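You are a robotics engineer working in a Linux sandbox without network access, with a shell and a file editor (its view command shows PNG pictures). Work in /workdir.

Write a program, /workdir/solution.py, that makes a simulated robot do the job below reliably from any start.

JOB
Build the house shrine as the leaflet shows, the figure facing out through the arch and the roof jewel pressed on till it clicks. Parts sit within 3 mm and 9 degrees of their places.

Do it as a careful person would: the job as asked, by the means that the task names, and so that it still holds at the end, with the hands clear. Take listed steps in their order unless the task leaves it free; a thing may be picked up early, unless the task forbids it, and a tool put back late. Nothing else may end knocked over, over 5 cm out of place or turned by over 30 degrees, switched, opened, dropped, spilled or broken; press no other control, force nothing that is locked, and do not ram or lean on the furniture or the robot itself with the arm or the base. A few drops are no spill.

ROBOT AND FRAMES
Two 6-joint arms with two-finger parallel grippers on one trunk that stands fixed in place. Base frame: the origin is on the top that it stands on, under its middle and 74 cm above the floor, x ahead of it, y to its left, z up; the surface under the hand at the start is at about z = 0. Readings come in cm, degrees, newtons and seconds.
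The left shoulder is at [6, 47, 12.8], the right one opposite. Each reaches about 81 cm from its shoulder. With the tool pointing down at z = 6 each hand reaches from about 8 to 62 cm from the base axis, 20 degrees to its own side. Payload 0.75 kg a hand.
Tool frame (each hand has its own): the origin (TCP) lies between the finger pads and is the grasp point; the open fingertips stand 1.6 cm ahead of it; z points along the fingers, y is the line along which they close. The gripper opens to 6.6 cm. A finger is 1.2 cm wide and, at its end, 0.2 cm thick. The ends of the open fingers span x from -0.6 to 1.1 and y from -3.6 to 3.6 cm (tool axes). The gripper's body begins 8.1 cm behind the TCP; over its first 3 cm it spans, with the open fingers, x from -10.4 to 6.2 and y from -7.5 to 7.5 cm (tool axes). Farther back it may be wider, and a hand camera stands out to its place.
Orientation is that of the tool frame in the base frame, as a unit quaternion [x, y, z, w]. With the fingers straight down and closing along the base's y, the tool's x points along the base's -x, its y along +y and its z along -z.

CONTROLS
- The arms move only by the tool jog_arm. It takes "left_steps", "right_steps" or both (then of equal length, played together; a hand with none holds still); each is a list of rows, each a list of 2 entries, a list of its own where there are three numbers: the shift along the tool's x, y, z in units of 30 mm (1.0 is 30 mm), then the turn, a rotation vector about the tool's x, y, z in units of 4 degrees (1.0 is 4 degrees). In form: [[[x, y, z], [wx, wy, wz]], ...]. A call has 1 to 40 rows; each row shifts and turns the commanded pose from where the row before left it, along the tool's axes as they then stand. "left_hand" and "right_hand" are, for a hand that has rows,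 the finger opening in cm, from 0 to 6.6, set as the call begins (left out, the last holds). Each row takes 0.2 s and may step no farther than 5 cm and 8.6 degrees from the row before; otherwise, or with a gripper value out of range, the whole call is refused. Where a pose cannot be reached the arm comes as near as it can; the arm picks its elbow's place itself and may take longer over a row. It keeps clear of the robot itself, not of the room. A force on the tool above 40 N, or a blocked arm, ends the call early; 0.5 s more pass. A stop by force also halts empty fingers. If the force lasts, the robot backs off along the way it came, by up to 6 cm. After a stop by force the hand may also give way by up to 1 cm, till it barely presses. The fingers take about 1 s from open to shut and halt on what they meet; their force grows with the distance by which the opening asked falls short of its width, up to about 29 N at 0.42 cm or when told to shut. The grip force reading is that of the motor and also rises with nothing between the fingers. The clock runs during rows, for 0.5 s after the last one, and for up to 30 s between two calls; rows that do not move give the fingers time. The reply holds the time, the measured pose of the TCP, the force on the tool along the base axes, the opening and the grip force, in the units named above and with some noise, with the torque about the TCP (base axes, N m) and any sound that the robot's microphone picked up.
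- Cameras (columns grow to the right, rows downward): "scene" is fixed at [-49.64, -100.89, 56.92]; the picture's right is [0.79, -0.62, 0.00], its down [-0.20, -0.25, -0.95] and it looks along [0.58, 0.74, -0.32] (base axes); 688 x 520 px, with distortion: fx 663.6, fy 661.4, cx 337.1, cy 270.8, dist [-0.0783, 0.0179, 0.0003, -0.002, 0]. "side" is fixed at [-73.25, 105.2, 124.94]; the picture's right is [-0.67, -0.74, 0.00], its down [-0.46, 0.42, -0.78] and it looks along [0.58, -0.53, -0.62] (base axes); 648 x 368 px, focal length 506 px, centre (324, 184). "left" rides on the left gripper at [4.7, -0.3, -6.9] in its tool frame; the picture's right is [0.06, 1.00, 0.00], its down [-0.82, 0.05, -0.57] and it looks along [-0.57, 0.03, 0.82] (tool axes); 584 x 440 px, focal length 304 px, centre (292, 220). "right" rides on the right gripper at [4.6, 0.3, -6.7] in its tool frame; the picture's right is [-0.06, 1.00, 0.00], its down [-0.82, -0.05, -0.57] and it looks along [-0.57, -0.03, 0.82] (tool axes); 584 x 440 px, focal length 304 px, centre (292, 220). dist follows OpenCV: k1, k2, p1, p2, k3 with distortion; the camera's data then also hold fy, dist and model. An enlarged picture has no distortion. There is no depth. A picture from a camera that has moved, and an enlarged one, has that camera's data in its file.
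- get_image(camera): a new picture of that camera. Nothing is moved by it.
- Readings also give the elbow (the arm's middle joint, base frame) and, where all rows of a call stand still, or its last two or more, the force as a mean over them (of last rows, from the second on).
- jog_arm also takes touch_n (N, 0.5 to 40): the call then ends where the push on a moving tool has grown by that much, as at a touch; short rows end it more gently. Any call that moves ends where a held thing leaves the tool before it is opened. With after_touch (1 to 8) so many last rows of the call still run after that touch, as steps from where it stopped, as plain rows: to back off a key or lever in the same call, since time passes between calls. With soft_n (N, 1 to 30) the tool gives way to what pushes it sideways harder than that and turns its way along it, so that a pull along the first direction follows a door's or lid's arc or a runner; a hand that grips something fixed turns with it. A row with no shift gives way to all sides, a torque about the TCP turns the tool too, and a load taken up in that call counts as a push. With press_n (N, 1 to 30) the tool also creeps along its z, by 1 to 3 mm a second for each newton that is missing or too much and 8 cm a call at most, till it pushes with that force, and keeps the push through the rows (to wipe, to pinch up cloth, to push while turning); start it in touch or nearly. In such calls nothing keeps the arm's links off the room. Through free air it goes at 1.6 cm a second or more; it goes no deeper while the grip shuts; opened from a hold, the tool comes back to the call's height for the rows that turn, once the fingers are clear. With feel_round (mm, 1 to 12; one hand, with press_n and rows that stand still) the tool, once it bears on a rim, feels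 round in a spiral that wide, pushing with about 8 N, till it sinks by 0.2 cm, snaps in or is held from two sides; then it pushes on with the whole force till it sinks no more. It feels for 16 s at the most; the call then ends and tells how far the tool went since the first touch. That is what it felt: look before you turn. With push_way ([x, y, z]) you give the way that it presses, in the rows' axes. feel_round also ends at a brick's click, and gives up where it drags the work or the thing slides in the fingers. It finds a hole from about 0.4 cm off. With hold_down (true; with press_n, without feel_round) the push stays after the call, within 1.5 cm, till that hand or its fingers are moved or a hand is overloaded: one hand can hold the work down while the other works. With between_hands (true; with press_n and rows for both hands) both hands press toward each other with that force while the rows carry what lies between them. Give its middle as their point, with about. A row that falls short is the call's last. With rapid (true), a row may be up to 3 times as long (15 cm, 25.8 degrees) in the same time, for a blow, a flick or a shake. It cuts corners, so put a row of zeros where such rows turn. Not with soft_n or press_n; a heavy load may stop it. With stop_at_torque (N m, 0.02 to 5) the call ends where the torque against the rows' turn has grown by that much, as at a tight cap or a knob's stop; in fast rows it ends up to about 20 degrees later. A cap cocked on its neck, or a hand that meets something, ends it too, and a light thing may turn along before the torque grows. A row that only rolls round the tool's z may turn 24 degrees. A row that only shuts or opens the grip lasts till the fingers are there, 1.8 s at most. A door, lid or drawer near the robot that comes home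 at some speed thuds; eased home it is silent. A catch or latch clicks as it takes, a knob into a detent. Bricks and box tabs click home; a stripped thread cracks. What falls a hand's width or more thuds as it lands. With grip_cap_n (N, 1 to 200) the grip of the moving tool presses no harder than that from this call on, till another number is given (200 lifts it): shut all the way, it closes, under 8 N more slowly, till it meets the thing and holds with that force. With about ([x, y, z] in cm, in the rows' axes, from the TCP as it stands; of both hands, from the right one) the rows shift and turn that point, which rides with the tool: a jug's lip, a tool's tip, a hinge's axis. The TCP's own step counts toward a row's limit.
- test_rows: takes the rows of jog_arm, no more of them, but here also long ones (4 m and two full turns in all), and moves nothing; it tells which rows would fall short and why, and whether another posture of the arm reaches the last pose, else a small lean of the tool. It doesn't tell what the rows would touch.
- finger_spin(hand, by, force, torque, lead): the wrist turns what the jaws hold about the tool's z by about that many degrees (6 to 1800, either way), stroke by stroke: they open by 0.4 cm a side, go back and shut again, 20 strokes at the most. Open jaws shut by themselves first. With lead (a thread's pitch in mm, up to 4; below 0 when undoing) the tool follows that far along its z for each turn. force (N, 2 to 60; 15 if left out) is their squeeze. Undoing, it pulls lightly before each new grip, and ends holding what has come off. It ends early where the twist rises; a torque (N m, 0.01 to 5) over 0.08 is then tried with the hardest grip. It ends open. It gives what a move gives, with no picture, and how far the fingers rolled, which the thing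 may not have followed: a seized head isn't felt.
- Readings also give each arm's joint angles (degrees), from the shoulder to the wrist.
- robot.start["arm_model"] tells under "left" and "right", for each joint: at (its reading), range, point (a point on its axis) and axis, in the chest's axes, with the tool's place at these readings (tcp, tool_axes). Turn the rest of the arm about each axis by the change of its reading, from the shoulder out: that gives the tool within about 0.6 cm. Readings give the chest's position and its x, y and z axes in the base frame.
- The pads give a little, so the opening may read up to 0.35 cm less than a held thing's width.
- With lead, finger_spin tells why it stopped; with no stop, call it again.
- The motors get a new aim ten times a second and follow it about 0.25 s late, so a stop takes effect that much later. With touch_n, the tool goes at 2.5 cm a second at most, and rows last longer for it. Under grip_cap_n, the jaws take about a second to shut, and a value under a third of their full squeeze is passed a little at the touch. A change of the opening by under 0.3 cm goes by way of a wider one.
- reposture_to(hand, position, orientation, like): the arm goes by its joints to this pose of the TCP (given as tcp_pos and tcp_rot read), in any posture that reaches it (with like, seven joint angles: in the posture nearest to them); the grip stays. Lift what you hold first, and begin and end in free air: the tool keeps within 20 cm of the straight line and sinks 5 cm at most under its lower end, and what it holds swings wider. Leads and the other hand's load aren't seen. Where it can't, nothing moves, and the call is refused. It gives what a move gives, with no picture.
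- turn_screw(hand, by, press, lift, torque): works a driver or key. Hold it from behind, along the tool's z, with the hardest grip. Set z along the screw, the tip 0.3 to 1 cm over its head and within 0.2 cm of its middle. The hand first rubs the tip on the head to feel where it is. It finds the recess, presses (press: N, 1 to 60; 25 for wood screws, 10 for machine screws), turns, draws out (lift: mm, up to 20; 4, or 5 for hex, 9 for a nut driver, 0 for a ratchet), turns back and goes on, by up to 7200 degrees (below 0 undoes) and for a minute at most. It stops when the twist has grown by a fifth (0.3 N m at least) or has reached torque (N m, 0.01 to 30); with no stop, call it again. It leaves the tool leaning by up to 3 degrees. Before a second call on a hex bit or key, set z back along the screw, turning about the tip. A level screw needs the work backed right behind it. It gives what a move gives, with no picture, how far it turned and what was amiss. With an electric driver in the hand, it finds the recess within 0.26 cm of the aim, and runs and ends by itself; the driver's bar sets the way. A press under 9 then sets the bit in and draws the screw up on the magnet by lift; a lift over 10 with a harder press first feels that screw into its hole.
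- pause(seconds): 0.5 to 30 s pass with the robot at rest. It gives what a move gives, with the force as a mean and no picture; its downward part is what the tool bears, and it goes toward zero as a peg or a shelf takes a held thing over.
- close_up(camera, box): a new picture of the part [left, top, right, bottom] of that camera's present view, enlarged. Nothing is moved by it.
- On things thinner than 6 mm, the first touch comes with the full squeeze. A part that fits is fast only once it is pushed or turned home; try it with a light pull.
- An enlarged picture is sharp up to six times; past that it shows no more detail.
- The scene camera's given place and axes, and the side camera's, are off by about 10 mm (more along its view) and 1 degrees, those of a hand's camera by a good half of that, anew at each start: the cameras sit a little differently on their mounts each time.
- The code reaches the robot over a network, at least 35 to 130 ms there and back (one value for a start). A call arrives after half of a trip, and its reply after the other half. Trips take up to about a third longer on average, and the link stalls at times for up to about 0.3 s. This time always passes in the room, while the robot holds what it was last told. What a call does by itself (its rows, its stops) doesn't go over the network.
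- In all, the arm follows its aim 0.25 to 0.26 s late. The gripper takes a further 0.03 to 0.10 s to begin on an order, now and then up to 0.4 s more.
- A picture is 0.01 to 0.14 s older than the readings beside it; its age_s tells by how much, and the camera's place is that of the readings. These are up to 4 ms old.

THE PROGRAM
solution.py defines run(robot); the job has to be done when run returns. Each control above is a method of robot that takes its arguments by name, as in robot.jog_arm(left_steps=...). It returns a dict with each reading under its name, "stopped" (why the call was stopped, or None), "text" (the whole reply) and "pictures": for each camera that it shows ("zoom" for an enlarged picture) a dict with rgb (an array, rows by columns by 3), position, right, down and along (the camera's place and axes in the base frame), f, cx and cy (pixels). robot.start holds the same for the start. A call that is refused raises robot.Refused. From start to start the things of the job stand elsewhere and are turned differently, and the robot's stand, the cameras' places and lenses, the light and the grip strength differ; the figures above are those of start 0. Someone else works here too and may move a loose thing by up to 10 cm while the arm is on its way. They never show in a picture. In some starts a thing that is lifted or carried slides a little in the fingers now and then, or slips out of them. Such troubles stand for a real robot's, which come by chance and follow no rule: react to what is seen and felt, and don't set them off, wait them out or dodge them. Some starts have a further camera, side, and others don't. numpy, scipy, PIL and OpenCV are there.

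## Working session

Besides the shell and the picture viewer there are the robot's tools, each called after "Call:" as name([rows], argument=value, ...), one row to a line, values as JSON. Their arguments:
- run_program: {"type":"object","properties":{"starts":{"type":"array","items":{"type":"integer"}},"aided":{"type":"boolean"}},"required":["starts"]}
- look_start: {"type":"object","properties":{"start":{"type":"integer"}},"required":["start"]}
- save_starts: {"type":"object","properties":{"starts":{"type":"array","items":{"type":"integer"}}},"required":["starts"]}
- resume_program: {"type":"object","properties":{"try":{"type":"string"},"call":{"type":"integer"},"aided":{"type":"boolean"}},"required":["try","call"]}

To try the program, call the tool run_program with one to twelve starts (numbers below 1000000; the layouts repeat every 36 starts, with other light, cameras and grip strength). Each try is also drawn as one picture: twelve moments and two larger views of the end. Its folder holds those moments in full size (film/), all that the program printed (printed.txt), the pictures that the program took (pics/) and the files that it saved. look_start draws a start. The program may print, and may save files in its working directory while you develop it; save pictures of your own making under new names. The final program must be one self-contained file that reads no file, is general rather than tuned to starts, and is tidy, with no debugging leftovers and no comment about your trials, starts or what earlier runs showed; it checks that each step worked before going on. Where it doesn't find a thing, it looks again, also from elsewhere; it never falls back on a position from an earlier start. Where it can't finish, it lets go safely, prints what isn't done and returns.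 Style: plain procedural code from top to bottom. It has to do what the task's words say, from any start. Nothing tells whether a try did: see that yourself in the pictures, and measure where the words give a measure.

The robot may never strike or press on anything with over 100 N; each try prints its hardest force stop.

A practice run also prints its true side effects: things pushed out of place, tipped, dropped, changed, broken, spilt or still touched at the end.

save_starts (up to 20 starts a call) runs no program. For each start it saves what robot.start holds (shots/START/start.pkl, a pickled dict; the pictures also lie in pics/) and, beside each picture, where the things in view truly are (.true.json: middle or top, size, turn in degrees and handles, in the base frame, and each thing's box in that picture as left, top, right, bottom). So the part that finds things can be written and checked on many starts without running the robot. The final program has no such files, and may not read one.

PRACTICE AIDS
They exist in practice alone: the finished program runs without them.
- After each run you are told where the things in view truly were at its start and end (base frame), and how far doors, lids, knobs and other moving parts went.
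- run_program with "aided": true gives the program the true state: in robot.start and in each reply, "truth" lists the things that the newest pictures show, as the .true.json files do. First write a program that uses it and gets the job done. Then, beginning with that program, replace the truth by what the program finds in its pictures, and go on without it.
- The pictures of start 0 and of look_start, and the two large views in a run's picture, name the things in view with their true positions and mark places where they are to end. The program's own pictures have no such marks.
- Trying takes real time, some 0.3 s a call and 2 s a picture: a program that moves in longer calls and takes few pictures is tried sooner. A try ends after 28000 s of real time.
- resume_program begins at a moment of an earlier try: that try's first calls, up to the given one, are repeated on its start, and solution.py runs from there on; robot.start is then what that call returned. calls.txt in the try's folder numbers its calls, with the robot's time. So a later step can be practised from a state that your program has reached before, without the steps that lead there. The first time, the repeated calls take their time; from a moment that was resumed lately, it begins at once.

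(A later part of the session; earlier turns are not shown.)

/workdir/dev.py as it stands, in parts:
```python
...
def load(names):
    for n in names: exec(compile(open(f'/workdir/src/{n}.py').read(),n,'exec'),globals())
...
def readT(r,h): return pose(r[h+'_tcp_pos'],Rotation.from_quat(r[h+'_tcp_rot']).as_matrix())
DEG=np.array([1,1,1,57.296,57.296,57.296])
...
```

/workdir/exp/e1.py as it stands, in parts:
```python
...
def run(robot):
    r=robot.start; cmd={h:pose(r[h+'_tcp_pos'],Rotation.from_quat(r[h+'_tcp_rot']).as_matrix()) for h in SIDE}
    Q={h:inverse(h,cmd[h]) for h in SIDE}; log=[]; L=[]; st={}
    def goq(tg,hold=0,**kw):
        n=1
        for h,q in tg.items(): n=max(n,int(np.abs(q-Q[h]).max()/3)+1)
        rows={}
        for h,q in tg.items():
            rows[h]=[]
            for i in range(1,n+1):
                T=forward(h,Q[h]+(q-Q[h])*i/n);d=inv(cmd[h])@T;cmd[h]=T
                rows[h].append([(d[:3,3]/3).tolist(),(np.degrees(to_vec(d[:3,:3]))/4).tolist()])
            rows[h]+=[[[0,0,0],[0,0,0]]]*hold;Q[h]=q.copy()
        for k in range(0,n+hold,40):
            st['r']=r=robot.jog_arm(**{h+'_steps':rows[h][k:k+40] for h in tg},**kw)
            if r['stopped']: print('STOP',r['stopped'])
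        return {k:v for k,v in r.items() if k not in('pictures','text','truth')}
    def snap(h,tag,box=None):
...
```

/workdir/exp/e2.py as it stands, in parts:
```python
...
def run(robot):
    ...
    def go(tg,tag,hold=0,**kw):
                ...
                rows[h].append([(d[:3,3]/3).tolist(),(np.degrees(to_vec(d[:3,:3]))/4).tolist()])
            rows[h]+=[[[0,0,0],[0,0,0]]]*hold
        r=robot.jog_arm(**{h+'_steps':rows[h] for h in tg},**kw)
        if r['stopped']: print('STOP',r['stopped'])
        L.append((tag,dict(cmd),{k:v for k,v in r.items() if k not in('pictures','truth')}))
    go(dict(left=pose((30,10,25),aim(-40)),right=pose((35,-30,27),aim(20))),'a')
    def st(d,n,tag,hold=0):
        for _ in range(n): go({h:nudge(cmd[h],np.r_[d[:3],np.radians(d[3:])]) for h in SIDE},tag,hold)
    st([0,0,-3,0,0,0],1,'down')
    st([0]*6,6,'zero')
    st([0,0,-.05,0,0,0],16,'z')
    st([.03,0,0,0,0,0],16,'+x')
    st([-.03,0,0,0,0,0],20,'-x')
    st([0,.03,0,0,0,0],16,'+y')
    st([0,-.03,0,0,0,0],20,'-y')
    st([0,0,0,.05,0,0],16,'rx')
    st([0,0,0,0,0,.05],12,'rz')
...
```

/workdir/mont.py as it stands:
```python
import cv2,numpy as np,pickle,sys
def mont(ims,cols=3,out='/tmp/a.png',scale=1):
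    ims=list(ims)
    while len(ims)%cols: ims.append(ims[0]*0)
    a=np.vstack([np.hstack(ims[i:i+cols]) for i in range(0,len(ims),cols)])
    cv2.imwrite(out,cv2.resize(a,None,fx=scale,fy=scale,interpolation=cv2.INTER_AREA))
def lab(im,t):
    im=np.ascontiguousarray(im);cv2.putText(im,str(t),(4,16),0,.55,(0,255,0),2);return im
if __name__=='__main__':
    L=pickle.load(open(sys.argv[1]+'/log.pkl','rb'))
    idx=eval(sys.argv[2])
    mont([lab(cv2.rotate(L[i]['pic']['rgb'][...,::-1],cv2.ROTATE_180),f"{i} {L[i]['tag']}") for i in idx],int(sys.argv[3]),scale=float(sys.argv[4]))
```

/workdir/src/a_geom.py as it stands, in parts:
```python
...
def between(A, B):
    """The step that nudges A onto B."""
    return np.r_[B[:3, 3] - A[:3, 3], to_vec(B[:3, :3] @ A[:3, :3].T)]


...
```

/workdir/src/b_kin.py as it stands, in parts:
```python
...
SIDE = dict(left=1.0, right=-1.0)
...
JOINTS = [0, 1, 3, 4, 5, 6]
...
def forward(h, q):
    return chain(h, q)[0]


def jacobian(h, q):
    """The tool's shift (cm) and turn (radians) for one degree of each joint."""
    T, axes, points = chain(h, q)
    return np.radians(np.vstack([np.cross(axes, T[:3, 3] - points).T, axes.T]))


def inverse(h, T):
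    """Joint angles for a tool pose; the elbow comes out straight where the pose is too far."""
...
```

```bash
cd /workdir; cat > /tmp/h.py <<'E'
from dev import *
L=pickle.load(open('runs/010_start0/L.pkl','rb'))
h='left';T0=L[1][1][h]
K=DEG*[10,10,10,1,1,1]
print(L[3][2]['text'])
for tag,c,r in L[1:]:
    print(tag,(between(T0,c[h])*K)[[0,1,2,3,5]],between(T0,readT(r,h))*K,inverse(h,readT(r,h))-inverse(h,c[h]))
E
python3 /tmp/h.py
```

```text
time_s: 5.4
left_tcp_pos: [30.06, 9.98, 22.05]
left_tcp_rot: [0.342, 0.94, 0.001, 0.0]
left_ft_force: [1.0, -2.2, 2.1]
left_mean force: [1.27, -2.31, 1.68]
left_wrist_torque: [0.08, 0.02, 0.04]
left_finger_gap: 6.62
left_gripper_force: 0.1
left_joint angles: [57.0, 16.6, 0.0, 69.3, 0.0, 94.3, 16.9]
left_elbow: [14.0, 34.73, 39.64]
right_tcp_pos: [35.2, -29.92, 23.52]
right_tcp_rot: [-0.172, 0.985, 0.001, -0.007]
right_ft_force: [3.3, 2.2, 1.9]
right_mean force: [3.63, 2.2, 1.94]
right_wrist_torque: [-0.04, 0.08, 0.02]
right_finger_gap: 6.58
right_gripper_force: 0.0
right_joint angles: [30.1, -3.5, 0.0, 92.8, 0.3, 91.5, 10.3]
right_elbow: [9.8, -45.09, 43.05]
left joints allow a turn about the tool's z of: [190.0, -150.0]
right joints allow a turn about the tool's z of: [160.0, -180.0]
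chest position: [0.0, -0.02, 12.79]
chest axes: [[1.0, 0.0, 0.0], [0.0, 1.0, 0.0], [0.0, 0.0, 1.0]]
down [0. 0. 0. 0. 0.] [ 1.1  -0.4   2.1   0.07 -0.15  0.23] [-0.02  0.22 -0.73 -0.16  0.49  0.2 ]
zero [0. 0. 0. 0. 0.] [ 0.7  -0.3   0.7   0.11 -0.04  0.01] [-0.01  0.2  -0.43 -0.09  0.3  -0.01]
zero [0. 0. 0. 0. 0.] [ 0.6  -0.2   0.5   0.11 -0.04  0.01] [-0.01  0.17 -0.35 -0.09  0.25 -0.  ]
zero [0. 0. 0. 0. 0.] [ 0.6  -0.2   0.4   0.11 -0.04  0.01] [-0.01  0.17 -0.32 -0.09  0.23 -0.  ]
zero [0. 0. 0. 0. 0.] [ 0.6  -0.1   0.3   0.11 -0.04  0.01] [-0.02  0.15 -0.28 -0.09  0.2  -0.01]
zero [0. 0. 0. 0. 0.] [ 0.5  -0.1   0.2   0.11 -0.04  0.01] [-0.01  0.13 -0.24 -0.09  0.17  0.  ]
zero [0. 0. 0. 0. 0.] [ 0.4  -0.1   0.1   0.11 -0.04  0.01] [ 0.    0.12 -0.2  -0.09  0.15  0.01]
z [ 0.   0.  -0.5  0.   0. ] [ 0.5  -0.3   0.    0.11 -0.04  0.01] [ 0.01  0.18 -0.35 -0.09  0.25  0.02]
z [ 0.  0. -1.  0.  0.] [ 0.5  -0.3  -0.1   0.11 -0.04  0.01] [ 0.01  0.18 -0.44 -0.09  0.33  0.02]
z [ 0.   0.  -1.5  0.   0. ] [ 0.9  -0.8  -0.4  -0.04 -0.11  0.01] [-0.01  0.2  -0.51 -0.07  0.21 -0.  ]
z [ 0.  0. -2.  0.  0.] [ 0.8  -0.6  -0.8   0.    0.   -0.13] [-0.04  0.22 -0.56  0.    0.34 -0.18]
z [ 0.   0.  -2.5  0.   0. ] [ 0.8  -0.6  -0.9   0.    0.   -0.13] [-0.04  0.23 -0.64  0.    0.41 -0.18]
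z [ 0.  0. -3.  0.  0.] [ 0.9  -0.5  -1.4  -0.04 -0.11 -0.13] [-0.03  0.15 -0.53 -0.07  0.29 -0.17]
z [ 0.   0.  -3.5  0.   0. ] [ 0.9  -0.4  -1.6   0.    0.   -0.13] [-0.07  0.21 -0.67  0.    0.46 -0.2 ]
z [ 0.  0. -4.  0.  0.] [ 0.9  -0.5  -3.    0.    0.   -0.13] [-0.06  0.21 -0.5   0.    0.29 -0.2 ]
z [ 0.   0.  -4.5  0.   0. ] [ 0.6  -0.2  -4.1   0.15  0.07 -0.13] [-0.04  0.23 -0.42 -0.02  0.35 -0.17]
z [ 0.  0. -5.  0.  0.] [ 0.6  -0.1  -4.2   0.15  0.07 -0.13] [-0.05  0.22 -0.48 -0.02  0.42 -0.18]
z [ 0.   0.  -5.5  0.   0. ] [ 0.9  -0.5  -4.5   0.    0.   -0.13] [-0.06  0.21 -0.5   0.    0.29 -0.2 ]
z [ 0.  0. -6.  0.  0.] [ 0.8  -0.5  -4.6   0.04  0.11 -0.13] [-0.08  0.27 -0.67  0.07  0.49 -0.21]
z [ 0.   0.  -6.5  0.   0. ] [ 1.1  -0.7  -4.9  -0.04 -0.11 -0.13] [-0.04  0.21 -0.61 -0.07  0.31 -0.18]
z [ 0.  0. -7.  0.  0.] [ 1.   -0.7  -5.1  -0.04 -0.11 -0.13] [-0.03  0.2  -0.65 -0.07  0.36 -0.16]
z [ 0.   0.  -7.5  0.   0. ] [ 1.   -0.6  -5.3  -0.04 -0.11 -0.13] [-0.04  0.18 -0.69 -0.07  0.41 -0.17]
z [ 0.  0. -8.  0.  0.] [ 1.   -0.7  -6.7   0.    0.   -0.13] [-0.06  0.26 -0.63  0.    0.37 -0.19]
+x [ 0.3  0.  -8.   0.   0. ] [ 1.   -0.7  -6.9   0.    0.   -0.13] [-0.03  0.22 -0.54  0.    0.31 -0.16]
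+x [ 0.6  0.  -8.   0.   0. ] [ 1.   -0.6  -7.    0.    0.   -0.13] [-0.    0.17 -0.44  0.    0.27 -0.13]
+x [ 0.9  0.  -8.   0.   0. ] [ 1.   -0.6  -7.1   0.    0.   -0.13] [ 0.03  0.13 -0.36  0.    0.23 -0.1 ]
+x [ 1.2  0.  -8.   0.   0. ] [ 1.   -0.5  -7.2   0.    0.   -0.13] [ 0.06  0.07 -0.26  0.    0.19 -0.08]
+x [ 1.5  0.  -8.   0.   0. ] [ 1.3  -0.3  -7.1   0.    0.   -0.24] [ 0.04  0.04 -0.23  0.    0.19 -0.2 ]
+x [ 1.8  0.  -8.   0.   0. ] [ 1.3  -0.3  -7.1   0.    0.   -0.13] [ 0.08  0.   -0.18  0.    0.17 -0.06]
+x [ 2.1  0.  -8.   0.   0. ] [ 1.5  -0.2  -7.1   0.    0.   -0.24] [ 0.08 -0.03 -0.13  0.    0.16 -0.16]
+x [ 2.4  0.  -8.   0.   0. ] [ 1.5  -0.2  -7.2   0.    0.   -0.13] [ 0.11 -0.06 -0.06  0.    0.12 -0.02]
+x [ 2.7  0.  -8.   0.   0. ] [ 2.3   0.3  -7.2   0.    0.   -0.24] [ 0.02 -0.09 -0.01  0.    0.11 -0.22]
+x [ 3.  0. -8.  0.  0.] [ 2.5   0.4  -7.2   0.    0.   -0.13] [ 0.03 -0.12  0.03  0.    0.09 -0.11]
+x [ 3.3  0.  -8.   0.   0. ] [ 2.5   0.5  -7.3   0.    0.   -0.13] [ 0.05 -0.18  0.13  0.    0.05 -0.08]
+x [ 3.6  0.  -8.   0.   0. ] [ 2.6   0.5  -7.3   0.    0.   -0.13] [ 0.07 -0.2   0.17  0.    0.04 -0.06]
+x [ 3.9  0.  -8.   0.   0. ] [ 2.7   0.5  -7.2   0.    0.   -0.13] [ 0.09 -0.23  0.18  0.    0.05 -0.04]
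+x [ 4.2  0.  -8.   0.   0. ] [ 2.7   0.5  -7.2   0.    0.   -0.13] [ 0.13 -0.26  0.23  0.    0.03 -0.01]
+x [ 4.5  0.  -8.   0.   0. ] [ 2.8   0.4  -7.1   0.    0.   -0.13] [ 0.16 -0.27  0.22  0.    0.04  0.02]
+x [ 4.8  0.  -8.   0.   0. ] [ 2.7   0.3  -7.1   0.    0.   -0.13] [ 0.21 -0.3   0.27  0.    0.03  0.07]
-x [ 4.5  0.  -8.   0.   0. ] [ 2.8   0.3  -7.1   0.    0.   -0.13] [ 0.16 -0.25  0.2   0.    0.05  0.03]
-x [ 4.2  0.  -8.   0.   0. ] [ 2.8   0.3  -7.1   0.    0.   -0.13] [ 0.13 -0.21  0.14  0.    0.07 -0.  ]
-x [ 3.9  0.  -8.   0.   0. ] [ 2.9   0.3  -7.1   0.    0.   -0.13] [ 0.09 -0.16  0.07  0.    0.09 -0.05]
-x [ 3.6  0.  -8.   0.   0. ] [ 2.9   0.3  -7.1   0.    0.   -0.13] [ 0.05 -0.13  0.02  0.    0.11 -0.08]
-x [ 3.3  0.  -8.   0.   0. ] [ 2.9   0.3  -7.2   0.    0.   -0.13] [ 0.02 -0.09 -0.01  0.    0.11 -0.11]
-x [ 3.  0. -8.  0.  0.] [ 2.9   0.3  -7.2   0.    0.   -0.13] [-0.01 -0.06 -0.07  0.    0.13 -0.14]
-x [ 2.7  0.  -8.   0.   0. ] [ 2.9   0.3  -7.3   0.    0.   -0.13] [-0.04 -0.02 -0.1   0.    0.12 -0.18]
-x [ 2.4  0.  -8.   0.   0. ] [ 2.9   0.3  -7.3   0.    0.   -0.13] [-0.08  0.01 -0.15  0.    0.14 -0.21]
-x [ 2.1  0.  -8.   0.   0. ] [ 3.    0.4  -7.6   0.    0.   -0.13] [-0.13  0.04 -0.13  0.    0.09 -0.26]
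-x [ 1.8  0.  -8.   0.   0. ] [ 2.7   0.3  -7.8   0.04  0.11 -0.24] [-0.15  0.12 -0.22  0.07  0.19 -0.39]
-x [ 1.5  0.  -8.   0.   0. ] [ 2.6   0.2  -7.8   0.04  0.11 -0.24] [-0.16  0.17 -0.28  0.07  0.21 -0.4 ]
-x [ 1.2  0.  -8.   0.   0. ] [ 2.5   0.2  -7.9   0.04  0.11 -0.24] [-0.19  0.19 -0.3   0.07  0.2  -0.42]
-x [ 0.9  0.  -8.   0.   0. ] [ 2.1   0.2  -8.1   0.04  0.11 -0.24] [-0.18  0.17 -0.24  0.07  0.16 -0.41]
-x [ 0.6  0.  -8.   0.   0. ] [ 2.    0.2  -8.2   0.04  0.11 -0.24] [-0.2   0.2  -0.25  0.07  0.15 -0.43]
-x [ 0.3  0.  -8.   0.   0. ] [ 1.4   0.5  -9.5   0.29  0.14 -0.24] [-0.13  0.27 -0.11 -0.05  0.16 -0.38]
-x [ 0.  0. -8.  0.  0.] [ 1.1   0.4  -9.6   0.29  0.14 -0.24] [-0.13  0.28 -0.11 -0.05  0.15 -0.37]
-x [-0.3  0.  -8.   0.   0. ] [ 0.9   0.4  -9.8   0.29  0.14 -0.24] [-0.14  0.29 -0.09 -0.05  0.12 -0.38]
-x [-0.6  0.  -8.   0.   0. ] [ 0.6   0.3  -9.8   0.29  0.14 -0.24] [-0.13  0.31 -0.12 -0.05  0.12 -0.37]
-x [-0.9  0.  -8.   0.   0. ] [ 0.5   0.3  -9.8   0.29  0.14 -0.24] [-0.15  0.34 -0.15 -0.05  0.13 -0.4 ]
-x [-1.2  0.  -8.   0.   0. ] [ 0.4   0.2  -9.8   0.29  0.14 -0.24] [-0.17  0.38 -0.21 -0.05  0.15 -0.41]
+y [-1.2  0.3 -8.   0.   0. ] [ 0.4   0.2  -9.8   0.29  0.14 -0.24] [-0.15  0.43 -0.29 -0.05  0.18 -0.39]
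+y [-1.2  0.6 -8.   0.   0. ] [ 0.2   0.4  -9.7   0.29  0.14 -0.24] [-0.12  0.43 -0.3  -0.05  0.2  -0.36]
+y [-1.2  0.9 -8.   0.   0. ] [ 0.2   0.3  -9.9   0.29  0.14 -0.24] [-0.09  0.5  -0.37 -0.05  0.19 -0.33]
+y [-1.2  1.2 -8.   0.   0. ] [  0.     0.7  -11.     0.37   0.35  -0.24] [-0.14  0.59 -0.29  0.09  0.2  -0.37]
+y [-1.2  1.5 -8.   0.   0. ] [ -0.1    0.8  -11.1    0.37   0.35  -0.24] [-0.11  0.61 -0.3   0.09  0.2  -0.35]
+y [-1.2  1.8 -8.   0.   0. ] [ -0.1    0.9  -11.1    0.37   0.35  -0.24] [-0.1   0.65 -0.35  0.09  0.21 -0.33]
+y [-1.2  2.1 -8.   0.   0. ] [ -0.2    1.4  -12.3    0.63   0.38  -0.24] [-0.05  0.76 -0.29 -0.02  0.27 -0.29]
+y [-1.2  2.4 -8.   0.   0. ] [ -0.2    1.5  -12.3    0.63   0.38  -0.24] [-0.03  0.8  -0.35 -0.02  0.28 -0.28]
+y [-1.2  2.7 -8.   0.   0. ] [ -0.3    1.6  -12.3    0.63   0.38  -0.24] [-0.01  0.82 -0.38 -0.02  0.29 -0.25]
+y [-1.2  3.  -8.   0.   0. ] [ -0.3    1.6  -12.4    0.63   0.38  -0.24] [ 0.01  0.87 -0.44 -0.02  0.3  -0.23]
+y [-1.2  3.3 -8.   0.   0. ] [ -0.3    1.7  -12.4    0.63   0.38  -0.24] [ 0.03  0.91 -0.49 -0.02  0.31 -0.22]
+y [-1.2  3.6 -8.   0.   0. ] [ -0.4    1.8  -12.4    0.63   0.38  -0.24] [ 0.05  0.93 -0.53 -0.02  0.32 -0.19]
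+y [-1.2  3.9 -8.   0.   0. ] [ -0.8    2.4  -13.5    0.67   0.49  -0.24] [ 0.04  0.9  -0.26  0.04  0.19 -0.2 ]
+y [-1.2  4.2 -8.   0.   0. ] [ -0.6    2.6  -13.8    0.67   0.49  -0.24] [ 0.03  0.93 -0.26  0.04  0.15 -0.21]
+y [-1.2  4.5 -8.   0.   0. ] [ -1.1    3.3  -15.8    0.81   0.56  -0.24] [ 0.07  0.92  0.16  0.02 -0.09 -0.17]
+y [-1.2  4.8 -8.   0.   0. ] [ -1.1    3.5  -15.8    0.92   0.52  -0.13] [ 0.11  0.99  0.06 -0.07  0.01 -0.02]
-y [-1.2  4.5 -8.   0.   0. ] [ -1.1    3.5  -15.7    0.92   0.52  -0.13] [ 0.09  0.93  0.11 -0.07  0.01 -0.04]
-y [-1.2  4.2 -8.   0.   0. ] [ -1.2    3.6  -15.6    0.92   0.52  -0.13] [ 0.07  0.85  0.22 -0.07 -0.01 -0.06]
-y [-1.2  3.9 -8.   0.   0. ] [ -1.2    3.6  -15.5    0.92   0.52  -0.13] [ 0.05  0.8   0.27 -0.07 -0.02 -0.08]
-y [-1.2  3.6 -8.   0.   0. ] [ -1.1    3.5  -15.3    0.92   0.52  -0.13] [ 0.03  0.77  0.27 -0.07  0.01 -0.11]
-y [-1.2  3.3 -8.   0.   0. ] [ -1.3    3.4  -14.9    0.71   0.6   -0.13] [-0.05  0.61  0.43  0.11 -0.12 -0.18]
-y [-1.2  3.  -8.   0.   0. ] [ -1.3    3.3  -14.7    0.71   0.6   -0.13] [-0.06  0.58  0.44  0.11 -0.1  -0.19]
-y [-1.2  2.7 -8.   0.   0. ] [ -1.3    3.3  -14.5    0.71   0.6   -0.13] [-0.08  0.52  0.48  0.11 -0.09 -0.21]
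-y [-1.2  2.4 -8.   0.   0. ] [ -1.3    3.4  -14.4    0.67   0.49  -0.24] [-0.08  0.39  0.66  0.04 -0.22 -0.32]
-y [-1.2  2.1 -8.   0.   0. ] [ -0.9    2.6  -12.9    0.52   0.42  -0.24] [-0.1   0.41  0.34  0.07 -0.08 -0.34]
-y [-1.2  1.8 -8.   0.   0. ] [ -0.9    2.5  -12.6    0.52   0.42  -0.24] [-0.11  0.37  0.33  0.07 -0.04 -0.35]
-y [-1.2  1.5 -8.   0.   0. ] [ -0.9    2.4  -12.4    0.37   0.35  -0.24] [-0.14  0.22  0.52  0.09 -0.24 -0.38]
-y [-1.2  1.2 -8.   0.   0. ] [ -0.6    1.9  -11.5    0.33   0.24  -0.24] [-0.13  0.23  0.34  0.02 -0.15 -0.37]
-y [-1.2  0.9 -8.   0.   0. ] [ -0.6    1.7  -11.3    0.29   0.14  -0.24] [-0.1   0.14  0.42 -0.05 -0.24 -0.34]
-y [-1.2  0.6 -8.   0.   0. ] [ -0.4    1.6  -10.2    0.19   0.18  -0.24] [-0.18  0.08  0.3   0.05 -0.13 -0.42]
-y [-1.2  0.3 -8.   0.   0. ] [-0.4   1.4  -9.9   0.19  0.18 -0.24] [-0.19  0.07  0.26  0.05 -0.08 -0.42]
-y [-1.2  0.  -8.   0.   0. ] [-1.1   0.8  -9.6   0.19  0.18 -0.24] [-0.09  0.04  0.24  0.05 -0.03 -0.33]
-y [-1.2 -0.3 -8.   0.   0. ] [-1.1   0.7  -9.4   0.19  0.18 -0.24] [-0.1   0.01  0.26  0.05 -0.01 -0.34]
-y [-1.2 -0.6 -8.   0.   0. ] [-1.1   0.6  -9.2   0.04  0.11 -0.24] [-0.13 -0.15  0.45  0.07 -0.21 -0.36]
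-y [-1.2 -0.9 -8.   0.   0. ] [-1.1   0.7  -9.    0.04  0.11 -0.24] [-0.16 -0.22  0.51  0.07 -0.2  -0.39]
-y [-1.2 -1.2 -8.   0.   0. ] [-1.    0.4  -8.5   0.    0.   -0.24] [-0.13 -0.27  0.49  0.   -0.22 -0.37]
rx [-1.2  -1.2  -8.    0.05  0.  ] [-1.    0.3  -8.3   0.    0.   -0.24] [-0.14 -0.28  0.47  0.03 -0.23 -0.38]
rx [-1.2 -1.2 -8.   0.1  0. ] [-1.    0.2  -8.2   0.    0.   -0.24] [-0.14 -0.3   0.47  0.05 -0.26 -0.38]
rx [-1.2  -1.2  -8.    0.15  0.  ] [-1.    0.1  -8.   -0.11  0.04 -0.24] [-0.19 -0.36  0.53  0.17 -0.36 -0.42]
rx [-1.2 -1.2 -8.   0.2  0. ] [-1.1   0.   -6.1  -0.04 -0.11 -0.24] [-0.11 -0.38  0.2   0.04 -0.08 -0.35]
rx [-1.2  -1.2  -8.    0.25  0.  ] [-1.1  -0.1  -5.9  -0.04 -0.11 -0.24] [-0.12 -0.4   0.18  0.07 -0.09 -0.36]
rx [-1.2 -1.2 -8.   0.3  0. ] [-1.   -0.1  -5.8  -0.04 -0.11 -0.24] [-0.14 -0.41  0.19  0.09 -0.12 -0.38]
rx [-1.2  -1.2  -8.    0.35  0.  ] [-1.   -0.2  -5.7  -0.08 -0.22 -0.24] [-0.12 -0.5   0.29  0.05 -0.27 -0.35]
rx [-1.2 -1.2 -8.   0.4  0. ] [-0.9  -0.3  -5.6  -0.08 -0.22 -0.24] [-0.13 -0.5   0.27  0.08 -0.29 -0.37]
rx [-1.2  -1.2  -8.    0.45  0.  ] [-0.9  -0.3  -5.6  -0.08 -0.22 -0.24] [-0.14 -0.53  0.32  0.1  -0.35 -0.38]
rx [-1.2 -1.2 -8.   0.5  0. ] [-0.7  -0.6  -5.5  -0.08 -0.22 -0.24] [-0.16 -0.48  0.23  0.13 -0.35 -0.39]
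rx [-1.2  -1.2  -8.    0.55  0.  ] [-0.6  -0.6  -5.5  -0.08 -0.22 -0.24] [-0.18 -0.5   0.26  0.16 -0.4  -0.41]
rx [-1.2 -1.2 -8.   0.6  0. ] [-1.5   0.6  -5.    0.25  0.03 -0.24] [-0.19 -0.54  0.22  0.21  0.04 -0.42]
rx [-1.2  -1.2  -8.    0.65  0.  ] [-1.5   0.5  -4.9   0.25  0.03 -0.24] [-0.19 -0.55  0.22  0.24  0.01 -0.42]
rx [-1.2 -1.2 -8.   0.7  0. ] [-1.5   0.3  -4.8   0.25  0.03 -0.24] [-0.19 -0.55  0.19  0.26 -0.01 -0.42]
rx [-1.2  -1.2  -8.    0.75  0.  ] [-1.4   0.3  -4.7   0.22 -0.08 -0.24] [-0.18 -0.64  0.3   0.22 -0.16 -0.41]
rx [-1.2 -1.2 -8.   0.8  0. ] [-1.4   0.2  -4.6   0.22 -0.08 -0.24] [-0.19 -0.65  0.3   0.25 -0.19 -0.42]
rz [-1.2  -1.2  -8.    0.8   0.05] [-1.4   0.1  -4.5   0.22 -0.08 -0.24] [-0.18 -0.63  0.26  0.25 -0.16 -0.46]
rz [-1.2 -1.2 -8.   0.8  0.1] [-1.   -0.1  -5.2   0.36 -0.01 -0.13] [-0.2  -0.43  0.1   0.22 -0.04 -0.42]
rz [-1.2  -1.2  -8.    0.8   0.15] [-1.   -0.2  -5.2   0.39 -0.26  0.23] [-0.09 -0.5   0.2  -0.   -0.19 -0.01]
rz [-1.2 -1.2 -8.   0.8  0.2] [-1.   -0.2  -5.2   0.39 -0.26  0.23] [-0.09 -0.5   0.2  -0.01 -0.19 -0.06]
rz [-1.2  -1.2  -8.    0.8   0.25] [-1.   -0.2  -5.2   0.39 -0.26  0.23] [-0.09 -0.5   0.2  -0.01 -0.19 -0.11]
rz [-1.2 -1.2 -8.   0.8  0.3] [-1.   -0.3  -5.3   0.39 -0.26  0.23] [-0.08 -0.48  0.19 -0.01 -0.2  -0.15]
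rz [-1.2  -1.2  -8.    0.8   0.35] [-0.9  -0.3  -5.3   0.39 -0.26  0.23] [-0.09 -0.47  0.18 -0.01 -0.2  -0.21]
rz [-1.2 -1.2 -8.   0.8  0.4] [-0.9  -0.3  -5.4   0.39 -0.26  0.23] [-0.09 -0.47  0.2  -0.01 -0.22 -0.26]
rz [-1.2  -1.2  -8.    0.8   0.45] [-0.9  -0.3  -5.4   0.39 -0.26  0.23] [-0.09 -0.47  0.2  -0.01 -0.22 -0.31]
rz [-1.2 -1.2 -8.   0.8  0.5] [-0.9  -0.4  -5.5   0.39 -0.26  0.23] [-0.08 -0.46  0.19 -0.01 -0.23 -0.36]
rz [-1.2  -1.2  -8.    0.8   0.55] [-0.8  -0.4  -5.5   0.39 -0.26  0.23] [-0.1  -0.44  0.18 -0.01 -0.22 -0.42]
rz [-1.2 -1.2 -8.   0.8  0.6] [-0.8  -0.4  -5.6   0.54 -0.2   0.23] [-0.09 -0.32  0.02 -0.03 -0.02 -0.46]
zz [ -1.2  -1.2 -10.    0.8   0.6] [-0.5  -0.9  -6.    0.28 -0.23  0.38] [-0.13 -0.36 -0.24  0.08  0.04 -0.36]
zz [ -1.2  -1.2 -12.    0.8   0.6] [-0.4  -0.8  -6.1   0.39 -0.26  0.59] [-0.11 -0.3  -0.69 -0.01  0.5  -0.12]
zz [ -1.2  -1.2 -14.    0.8   0.6] [-0.4  -0.7  -8.1   0.39 -0.26  0.59] [-0.12 -0.32 -0.66 -0.01  0.49 -0.13]
zz [ -1.2  -1.2 -16.    0.8   0.6] [ -0.6   -0.6  -10.5    0.39  -0.26   0.59] [-0.1  -0.37 -0.5  -0.01  0.39 -0.12]
zz [ -1.2  -1.2 -18.    0.8   0.6] [ -0.4   -0.6  -12.2    0.54  -0.2    0.74] [-0.12 -0.23 -0.76 -0.03  0.67  0.02]
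zz [ -1.2  -1.2 -20.    0.8   0.6] [ -0.7   -0.6  -15.3    0.54  -0.2    0.74] [-0.08 -0.28 -0.48 -0.03  0.44  0.05]
zz [ -1.2  -1.2 -22.    0.8   0.6] [ -0.7   -0.5  -17.9    0.69  -0.13   0.74] [-0.08 -0.19 -0.51 -0.05  0.53  0.05]
zz [ -1.2  -1.2 -24.    0.8   0.6] [ -0.8   -0.8  -19.6    0.69  -0.13   0.74] [-0.05 -0.15 -0.62 -0.05  0.6   0.08]
zz [ -1.2  -1.2 -26.    0.8   0.6] [ -0.9   -0.5  -21.2    0.69  -0.13   0.74] [-0.06 -0.22 -0.59 -0.05  0.65  0.07]
zz [ -1.2  -1.2 -28.    0.8   0.6] [ -1.    -0.5  -24.     0.69  -0.13   0.74] [-0.05 -0.24 -0.42 -0.05  0.48  0.09]
zzh [ -1.2  -1.2 -30.    0.8   0.6] [ -0.6   -0.9  -26.1    0.69  -0.13   0.74] [-0.06 -0.12 -0.56 -0.05  0.52  0.07]
zzh [ -1.2  -1.2 -32.    0.8   0.6] [ -0.6   -0.6  -28.6    0.69  -0.13   0.74] [-0.08 -0.18 -0.38 -0.05  0.4   0.05]
zzh [ -1.2  -1.2 -34.    0.8   0.6] [ -0.6   -0.5  -29.7    0.69  -0.13   0.74] [-0.09 -0.21 -0.52 -0.05  0.56  0.04]
zzh [ -1.2  -1.2 -36.    0.8   0.6] [ -0.7   -0.5  -32.4    0.79  -0.17   0.74] [-0.04 -0.17 -0.44 -0.14  0.51  0.1 ]
zzh [ -1.2  -1.2 -38.    0.8   0.6] [ -1.     0.   -35.     0.79  -0.17   0.74] [-0.04 -0.29 -0.15 -0.14  0.34  0.1 ]
zzh [ -1.2  -1.2 -40.    0.8   0.6] [ -0.6   -0.4  -35.6    0.69  -0.13   0.74] [-0.1  -0.24 -0.49 -0.05  0.56  0.04]
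zzh [ -1.2  -1.2 -42.    0.8   0.6] [ -0.7   -0.3  -37.7    0.79  -0.17   0.74] [-0.05 -0.22 -0.49 -0.14  0.62  0.09]
zzh [ -1.2  -1.2 -44.    0.8   0.6] [ -0.7   -0.2  -40.1    0.79  -0.17   0.74] [-0.06 -0.24 -0.39 -0.14  0.53  0.08]
zzh [ -1.2  -1.2 -46.    0.8   0.6] [ -0.5   -0.9  -41.3    0.65  -0.24   0.74] [-0.04 -0.23 -0.56 -0.12  0.53  0.1 ]
zzh [ -1.2  -1.2 -48.    0.8   0.6] [ -0.6   -0.2  -43.7    0.69  -0.13   0.74] [-0.11 -0.29 -0.39 -0.05  0.52  0.02]
```

```bash
cd /workdir; python3 - <<'E'
s=open('exp/e2.py').read()
i=s.index("    st([0,0,-3")
s=s[:i]+'''    Q={h:inverse(h,cmd[h]) for h in SIDE}
    for jl,jr,sg in((0,2,-1),(1,4,-1),(2,3,1)):
        for k in range(61):
            d=sg*(2 if k==0 else .03)
            Q['left'][jl]+=d;Q['right'][jr]+=d
            go({h:forward(h,Q[h]) for h in SIDE},(jl,jr))
    pickle.dump(L,open('L.pkl','wb'))
'''
open('exp/e3.py','w').write(s)
E
cat src/a_geom.py src/b_kin.py exp/e3.py > solution.py
```

```text
(no output)
```

Call:
run_program(starts=[0])

```text
start 0: the program ran to its end; ended at 159 s after 184 calls; force stops 0; side effects: none; picture: runs/011_start0/film.png
truly, at the start (base frame, cm): shrine base middle [17.3, 3.4, 1.7], turned -88.0 degrees; lotus seat middle [37.3, 0.4, 1.3], turned -165.0 degrees; robed figure middle [47.5, -1.9, 3.7], turned -47.0 degrees; leaf halo middle [32.0, -29.4, 6.6], turned -7.0 degrees; lattice panel middle [34.1, -11.7, 6.5], turned -7.0 degrees; arch panel middle [33.6, -16.1, 6.5], turned -7.0 degrees; lattice panel middle [33.1, -20.5, 6.5], turned -7.0 degrees; plain panel middle [32.6, -24.8, 6.5], turned -7.0 degrees; grooved post middle [17.2, 33.8, 8.0], turned -68.0 degrees; grooved post middle [19.0, 29.1, 8.0], turned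 -68.0 degrees; grooved post middle [20.9, 24.5, 8.0], turned -68.0 degrees; grooved post middle [22.8, 19.8, 8.0], turned -68.0 degrees; ceiling board middle [42.1, 22.8, 1.2], turned -107.0 degrees; shrine roof middle [42.6, 44.2, 3.0], turned -51.0 degrees; candlestick middle [31.4, 1.8, 3.2], turned -53.0 degrees; candlestick middle [60.2, -25.0, 3.2], turned 144.0 degrees
truly, at the end (base frame, cm): shrine base middle [17.3, 3.4, 1.7], turned -88.0 degrees; lotus seat middle [37.3, 0.4, 1.3], turned -165.0 degrees; robed figure middle [47.5, -1.9, 3.7], turned -47.0 degrees; leaf halo middle [32.0, -29.4, 6.6], turned -7.0 degrees; lattice panel middle [34.1, -11.7, 6.5], turned -7.0 degrees; arch panel middle [33.6, -16.1, 6.5], turned -7.0 degrees; lattice panel middle [33.1, -20.5, 6.5], turned -7.0 degrees; plain panel middle [32.6, -24.8, 6.5], turned -7.0 degrees; grooved post middle [17.2, 33.8, 8.0], turned -68.0 degrees; grooved post middle [19.0, 29.1, 8.0], turned -68.0 degrees; grooved post middle [20.9, 24.5, 8.0], turned -68.0 degrees; grooved post middle [22.8, 19.8, 8.0], turned -68.0 degrees; ceiling board middle [42.1, 22.8, 1.2], turned -107.0 degrees; shrine roof middle [42.6, 44.2, 3.0], turned -51.0 degrees; candlestick middle [31.4, 1.8, 3.2], turned -53.0 degrees; candlestick middle [60.2, -25.0, 3.2], turned 144.0 degrees
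```

```bash
cd /workdir; cat > /tmp/h.py <<'E'
from dev import *
np.set_printoptions(linewidth=250)
L=pickle.load(open('runs/011_start0/L.pkl','rb'))[1:]
for b in range(3):
  S=L[61*b:61*b+61]
  for h,j in zip(SIDE,S[0][0]):
    q0=inverse(h,S[0][1][h]);J=jacobian(h,q0)[:3,j]
    e=np.array([(readT(r,h)[:3,3]-c[h][:3,3])@J/(J@J) for t,c,r in S])
    print(h,j,'err',np.round(e*100).astype(int))
    print('   q',np.array([r[h+'_joint angles'][JOINTS[j]] for t,c,r in S]))
E
python3 /tmp/h.py
```

```text
left 0 err [18 21  8  9  9 11 13 13 15  9 12  9 11 14 16 13 15 17 19 20 16 18 13 15 12 15 17 20 18 20 19 15 17 19 21 20 23 17 18 20 19 21 20  7 10 10 11 13 16 18 26 12 14 17 18 21 24 15 16 13 16]
   q [55.2 55.2 55.  55.  54.9 54.9 54.9 54.9 54.9 54.8 54.8 54.8 54.8 54.8 54.8 54.7 54.7 54.7 54.7 54.7 54.6 54.6 54.5 54.5 54.4 54.4 54.4 54.4 54.4 54.4 54.3 54.2 54.2 54.2 54.2 54.2 54.2 54.1 54.1 54.1 54.  54.  53.9 53.8 53.8 53.7 53.7 53.7 53.7
 53.7 53.7 53.5 53.5 53.5 53.5 53.5 53.5 53.4 53.4 53.4 53.4]
right 2 err [128 126 122 121 120 118 114 100  96  84  82  81  79  78  82  77  74  73  71  70  70  67  65  61  61  58  56  54  57  53  51  51  52  51  47  46  43  41  34  31  26  26  29  19  17  14  14  13  12  10  10   9   8   7   6   3   2   0  -2  -1  -3]
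   q [85.4 85.4 85.3 85.3 85.2 85.2 85.1 85.  84.9 84.8 84.7 84.7 84.6 84.6 84.6 84.5 84.4 84.4 84.4 84.3 84.3 84.3 84.2 84.2 84.2 84.1 84.1 84.  84.  83.9 83.9 83.9 83.9 83.8 83.8 83.7 83.7 83.6 83.5 83.5 83.4 83.4 83.3 83.2 83.1 83.1 83.  83.  82.9
 82.9 82.9 82.8 82.8 82.7 82.7 82.7 82.6 82.6 82.5 82.5 82.4]
left 1 err [136 136 136 135 133 125 124 124 127 128 128 130 130 132 133 134 135 136 135 136 136 137 137 134 134 134 135 136 134 133 135 137 138 138 141 141 141 139 139 141 142 142 126 125 126 129 129 128 127 127 129 132 132 134 135 137 137 136 138 139 142]
   q [17.1 17.1 17.  17.  17.  16.9 16.8 16.8 16.8 16.8 16.7 16.7 16.6 16.6 16.6 16.6 16.5 16.5 16.5 16.5 16.4 16.4 16.4 16.3 16.3 16.3 16.3 16.2 16.2 16.2 16.2 16.1 16.1 16.1 16.  16.  16.  16.  16.  15.9 15.9 15.9 15.3 15.3 15.3 15.3 15.2 15.2 15.2
 15.2 15.1 15.1 15.1 15.1 15.  15.  15.  14.9 14.9 14.9 14.8]
right 4 err [ 41  22  24  25  28  21  23  23  26  13  11  14  14  14  12  15   1   4   7  10  10  13  16   9  14  17 -16 -11  -4  -1   4   7   9  10  13  12  15   2   2   5   8   8  11  11  14  17  16  19  22   3   6   9  12  13  16  18  19  20  23  24  -5]
   q [96.4 96.1 96.1 96.1 96.1 96.  95.9 95.9 95.9 95.8 95.8 95.8 95.8 95.8 95.8 95.8 95.6 95.6 95.6 95.5 95.5 95.5 95.5 95.4 95.4 95.4 94.9 94.9 94.9 94.9 94.9 94.9 94.9 94.9 94.9 94.9 94.9 94.7 94.7 94.7 94.7 94.7 94.7 94.7 94.7 94.7 94.7 94.6 94.6
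 94.5 94.4 94.4 94.4 94.4 94.4 94.4 94.4 94.4 94.4 94.4 94. ]
left 2 err [125 133 126 122 120 115 113 141 139 135 134 126 123 118 116 114 110 108 114 114 112 110 107 116 110 103 105 104 103 101  98  93  92  91  98  99  98  95  93  90  88  91  90  95  92  91 108 107 105 100  98 101 102 116 115 114 114 112 133 131 128]
   q [64.8 65.  65.  65.  65.  65.  65.  65.4 65.4 65.5 65.5 65.5 65.5 65.5 65.5 65.5 65.6 65.6 65.7 65.8 65.8 65.9 65.9 65.9 65.9 65.8 65.9 65.9 66.  66.  66.  66.1 66.1 66.1 66.3 66.4 66.4 66.4 66.4 66.5 66.5 66.5 66.5 66.7 66.7 66.7 67.  67.  67.
 67.  67.  67.1 67.1 67.3 67.4 67.4 67.5 67.5 67.8 67.8 67.8]
right 3 err [ -87  -83  -86  -92  -95  -98 -101 -102 -105 -108 -109 -111 -115 -118 -103 -102 -105 -107 -110 -113 -113 -116 -119 -122 -124 -107 -111 -114  -90  -91  -94  -97 -101 -104 -109 -112  -90  -93  -96  -99 -102 -105 -108 -111 -114  -88  -91  -96  -99
 -102 -107 -110 -110 -113  -92  -97 -100 -105 -110 -113 -113]
   q [3.1 3.2 3.2 3.2 3.2 3.2 3.2 3.2 3.2 3.2 3.2 3.2 3.2 3.2 3.4 3.5 3.5 3.5 3.5 3.5 3.5 3.5 3.5 3.5 3.5 3.7 3.7 3.7 3.9 4.  4.  4.  4.  4.  4.  4.  4.2 4.2 4.3 4.3 4.3 4.3 4.3 4.3 4.3 4.5 4.5 4.5 4.5 4.5 4.6 4.6 4.6 4.6 4.8 4.8 4.8 4.8 4.8 4.8 4.8]
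```

```bash
cd /workdir; cat > /tmp/h.py <<'E'
from dev import *
np.set_printoptions(linewidth=250)
L=pickle.load(open('runs/011_start0/L.pkl','rb'))[1:]
K=DEG*[10,10,10,1,1,1]
for h,rg in (('left',range(96,110)),('right',range(84,101)),('left',range(123,134))):
  for t,c,r in [L[i] for i in rg]:
    print(h[0],inverse(h,c[h]),np.array(r[h+'_joint angles'])[JOINTS],between(c[h],readT(r,h))*K)
E
python3 /tmp/h.py
```

```text
l [ 53.23  14.18  62.62  -0.   100.15  17.03] [ 53.4  16.   61.9   0.1 100.7  16.9] [  1.67  -4.32 -10.39   1.22   1.02  -0.27]
l [ 53.23  14.15  62.62   0.   100.15  17.03] [ 53.4  16.   61.9   0.1 100.7  16.9] [  1.61  -4.38 -10.42   1.24   1.03  -0.27]
l [ 53.23  14.12  62.62   0.   100.15  17.03] [ 53.4  16.   61.9   0.1 100.7  16.9] [  1.66  -4.24 -10.25   1.27   1.05  -0.27]
l [ 53.23  14.09  62.62   0.   100.15  17.03] [ 53.4  16.   61.9   0.  100.7  16.9] [  1.7   -4.3  -10.27   1.26   0.96  -0.27]
l [ 53.23  14.06  62.62   0.   100.15  17.03] [ 53.4  15.9  61.9   0.  100.7  16.9] [  1.75  -4.26 -10.4    1.28   0.98  -0.27]
l [ 53.23  14.03  62.62  -0.   100.15  17.03] [ 53.4  15.9  61.9   0.  100.7  16.9] [  1.59  -4.53 -10.43   1.31   1.    -0.27]
l [ 53.23  14.    62.62   0.   100.15  17.03] [ 53.4  15.9  61.9   0.  100.7  16.9] [  1.64  -4.49 -10.46   1.33   1.01  -0.27]
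l [ 53.23  13.97  62.62   0.   100.15  17.03] [53.4 15.3 62.5  0.1 99.9 17.1] [ 1.39 -4.85 -9.08  0.63  0.67 -0.06]
l [ 53.23  13.94  62.62   0.   100.15  17.03] [ 53.4  15.3  62.5   0.1 100.   17.1] [ 1.33 -4.51 -9.11  0.79  0.76 -0.06]
l [ 53.23  13.91  62.62   0.   100.15  17.03] [ 53.4  15.3  62.4   0.1 100.   17.1] [ 1.28 -4.57 -9.14  0.78  0.67 -0.06]
l [ 53.23  13.88  62.62  -0.   100.15  17.03] [ 53.4  15.3  62.4   0.1 100.1  17.1] [ 1.22 -4.43 -9.46  0.81  0.69 -0.06]
l [ 53.23  13.85  62.62   0.   100.15  17.03] [ 53.4  15.2  62.4   0.1 100.1  17.1] [ 1.17 -4.4  -9.49  0.83  0.71 -0.06]
l [ 53.23  13.82  62.62   0.   100.15  17.03] [ 53.4  15.2  62.4   0.1 100.1  17.1] [ 1.22 -4.36 -9.42  0.86  0.72 -0.06]
l [ 53.23  13.79  62.62   0.   100.15  17.03] [ 53.4  15.2  62.4   0.1 100.2  17.1] [ 0.86 -4.12 -9.44  0.92  0.85 -0.06]
r [30.38 -3.97 82.82  0.   94.66 10.38] [29.5 -3.8 82.2  0.9 95.4  9.8] [ 0.68 -2.2   2.09  0.64  0.59 -0.23]
r [30.38 -3.97 82.82  0.   94.63 10.38] [29.5 -3.8 82.2  0.9 95.4  9.8] [ 0.59 -2.36  2.07  0.63  0.62 -0.23]
r [30.38 -3.97 82.82  0.   94.6  10.38] [29.5 -3.8 82.2  0.9 95.4  9.8] [ 0.5  -2.41  1.96  0.61  0.64 -0.23]
r [30.38 -3.97 82.82  0.   94.57 10.38] [29.4 -3.8 82.3  1.  94.9  9.3] [ 1.41 -1.66  1.85  0.84  0.47  0.24]
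r [30.38 -3.97 82.82  0.   94.54 10.38] [29.4 -3.8 82.4  1.  94.9  9.3] [ 1.42 -2.01  1.74  0.82  0.5   0.24]
r [30.38 -3.97 82.82 -0.   94.51 10.38] [29.4 -3.8 82.4  1.  94.9  9.3] [ 1.23 -2.17  1.73  0.81  0.52  0.24]
r [30.38 -3.97 82.82  0.   94.48 10.38] [29.4 -3.9 82.4  1.1 94.9  9.3] [ 1.14 -2.22  1.71  0.79  0.55  0.24]
r [30.38 -3.97 82.82  0.   94.45 10.38] [29.4 -3.9 82.4  1.1 94.9  9.3] [ 1.05 -2.37  1.6   0.78  0.57  0.25]
r [30.38 -3.97 82.82  0.   94.42 10.38] [29.4 -3.9 82.4  1.1 94.9  9.3] [ 0.96 -2.42  1.59  0.76  0.6   0.25]
r [30.38 -3.97 82.82  0.   94.39 10.38] [29.3 -3.9 82.4  1.1 94.9  9.3] [ 0.87 -2.48  1.68  0.75  0.62  0.25]
r [30.38 -3.97 82.82  0.   94.36 10.38] [29.3 -3.9 82.4  1.1 94.9  9.3] [ 0.98 -2.73  1.66  0.62  0.63  0.13]
r [30.38 -3.97 82.82  0.   94.33 10.38] [29.3 -3.9 82.4  1.1 94.9  9.3] [ 0.89 -2.78  1.75  0.74  0.57  0.13]
r [30.38 -3.97 82.82  0.   94.3  10.38] [29.3 -3.9 82.4  1.1 94.9  9.3] [ 0.9  -2.73  1.84  0.73  0.59  0.13]
r [30.38 -3.97 82.82  0.   94.27 10.38] [29.3 -3.9 82.3  1.1 94.9  9.3] [ 0.81 -2.79  1.93  0.71  0.62  0.13]
r [30.38 -3.97 82.82  0.   94.24 10.38] [29.3 -3.9 82.4  1.1 94.7  9.3] [ 1.22 -2.54  1.71  0.82  0.55  0.25]
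r [30.38 -3.97 82.82  0.   94.21 10.38] [29.3 -3.9 82.4  1.1 94.7  9.3] [ 1.23 -2.59  1.7   0.81  0.57  0.25]
r [30.38 -3.97 82.82  0.   94.18 10.38] [29.3 -3.9 82.4  1.1 94.7  9.3] [ 1.14 -2.64  1.69  0.79  0.6   0.25]
l [ 53.23  13.43  64.65   0.   100.15  17.03] [53.5 14.5 65.   0.  99.9 17.2] [ 0.23 -3.53 -9.76  0.8   0.66 -0.05]
l [ 53.23  13.43  64.68   0.   100.15  17.03] [53.5 14.5 65.   0.  99.9 17.2] [ 0.28 -3.59 -9.4   0.78  0.64 -0.05]
l [ 53.23  13.43  64.71   0.   100.15  17.03] [53.5 14.5 65.   0.  99.9 17.2] [ 0.32 -3.65 -9.14  0.76  0.62 -0.05]
l [ 53.23  13.43  64.74   0.   100.15  17.03] [53.5 14.5 65.   0.  99.9 17.2] [ 0.26 -3.6  -8.99  0.73  0.6  -0.05]
l [ 53.23  13.43  64.77   0.   100.15  17.03] [53.5 14.4 65.   0.  99.8 17.2] [ 0.31 -3.66 -8.73  0.71  0.58 -0.05]
l [ 53.23  13.43  64.8    0.   100.15  17.03] [53.5 14.4 65.   0.  99.8 17.2] [ 0.25 -3.62 -8.57  0.65  0.46 -0.16]
l [ 53.23  13.43  64.83   0.   100.15  17.03] [53.5 14.4 65.4  0.  99.6 17.2] [  0.19  -3.28 -10.22   0.77   0.51  -0.05]
l [ 53.23  13.43  64.86   0.   100.15  17.03] [53.5 14.4 65.4  0.  99.6 17.2] [  0.14  -3.24 -10.06   0.75   0.5   -0.05]
l [ 53.23  13.43  64.89   0.   100.15  17.03] [53.5 14.4 65.5  0.  99.6 17.2] [ 0.08 -3.29 -9.8   0.72  0.48 -0.05]
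l [ 53.23  13.43  64.92   0.   100.15  17.03] [53.5 14.3 65.5  0.  99.6 17.2] [ 0.02 -3.15 -9.65  0.7   0.46 -0.05]
l [ 53.23  13.43  64.95   0.   100.15  17.03] [53.5 14.3 65.5  0.  99.6 17.2] [ 0.07 -3.21 -9.19  0.67  0.44 -0.05]
```

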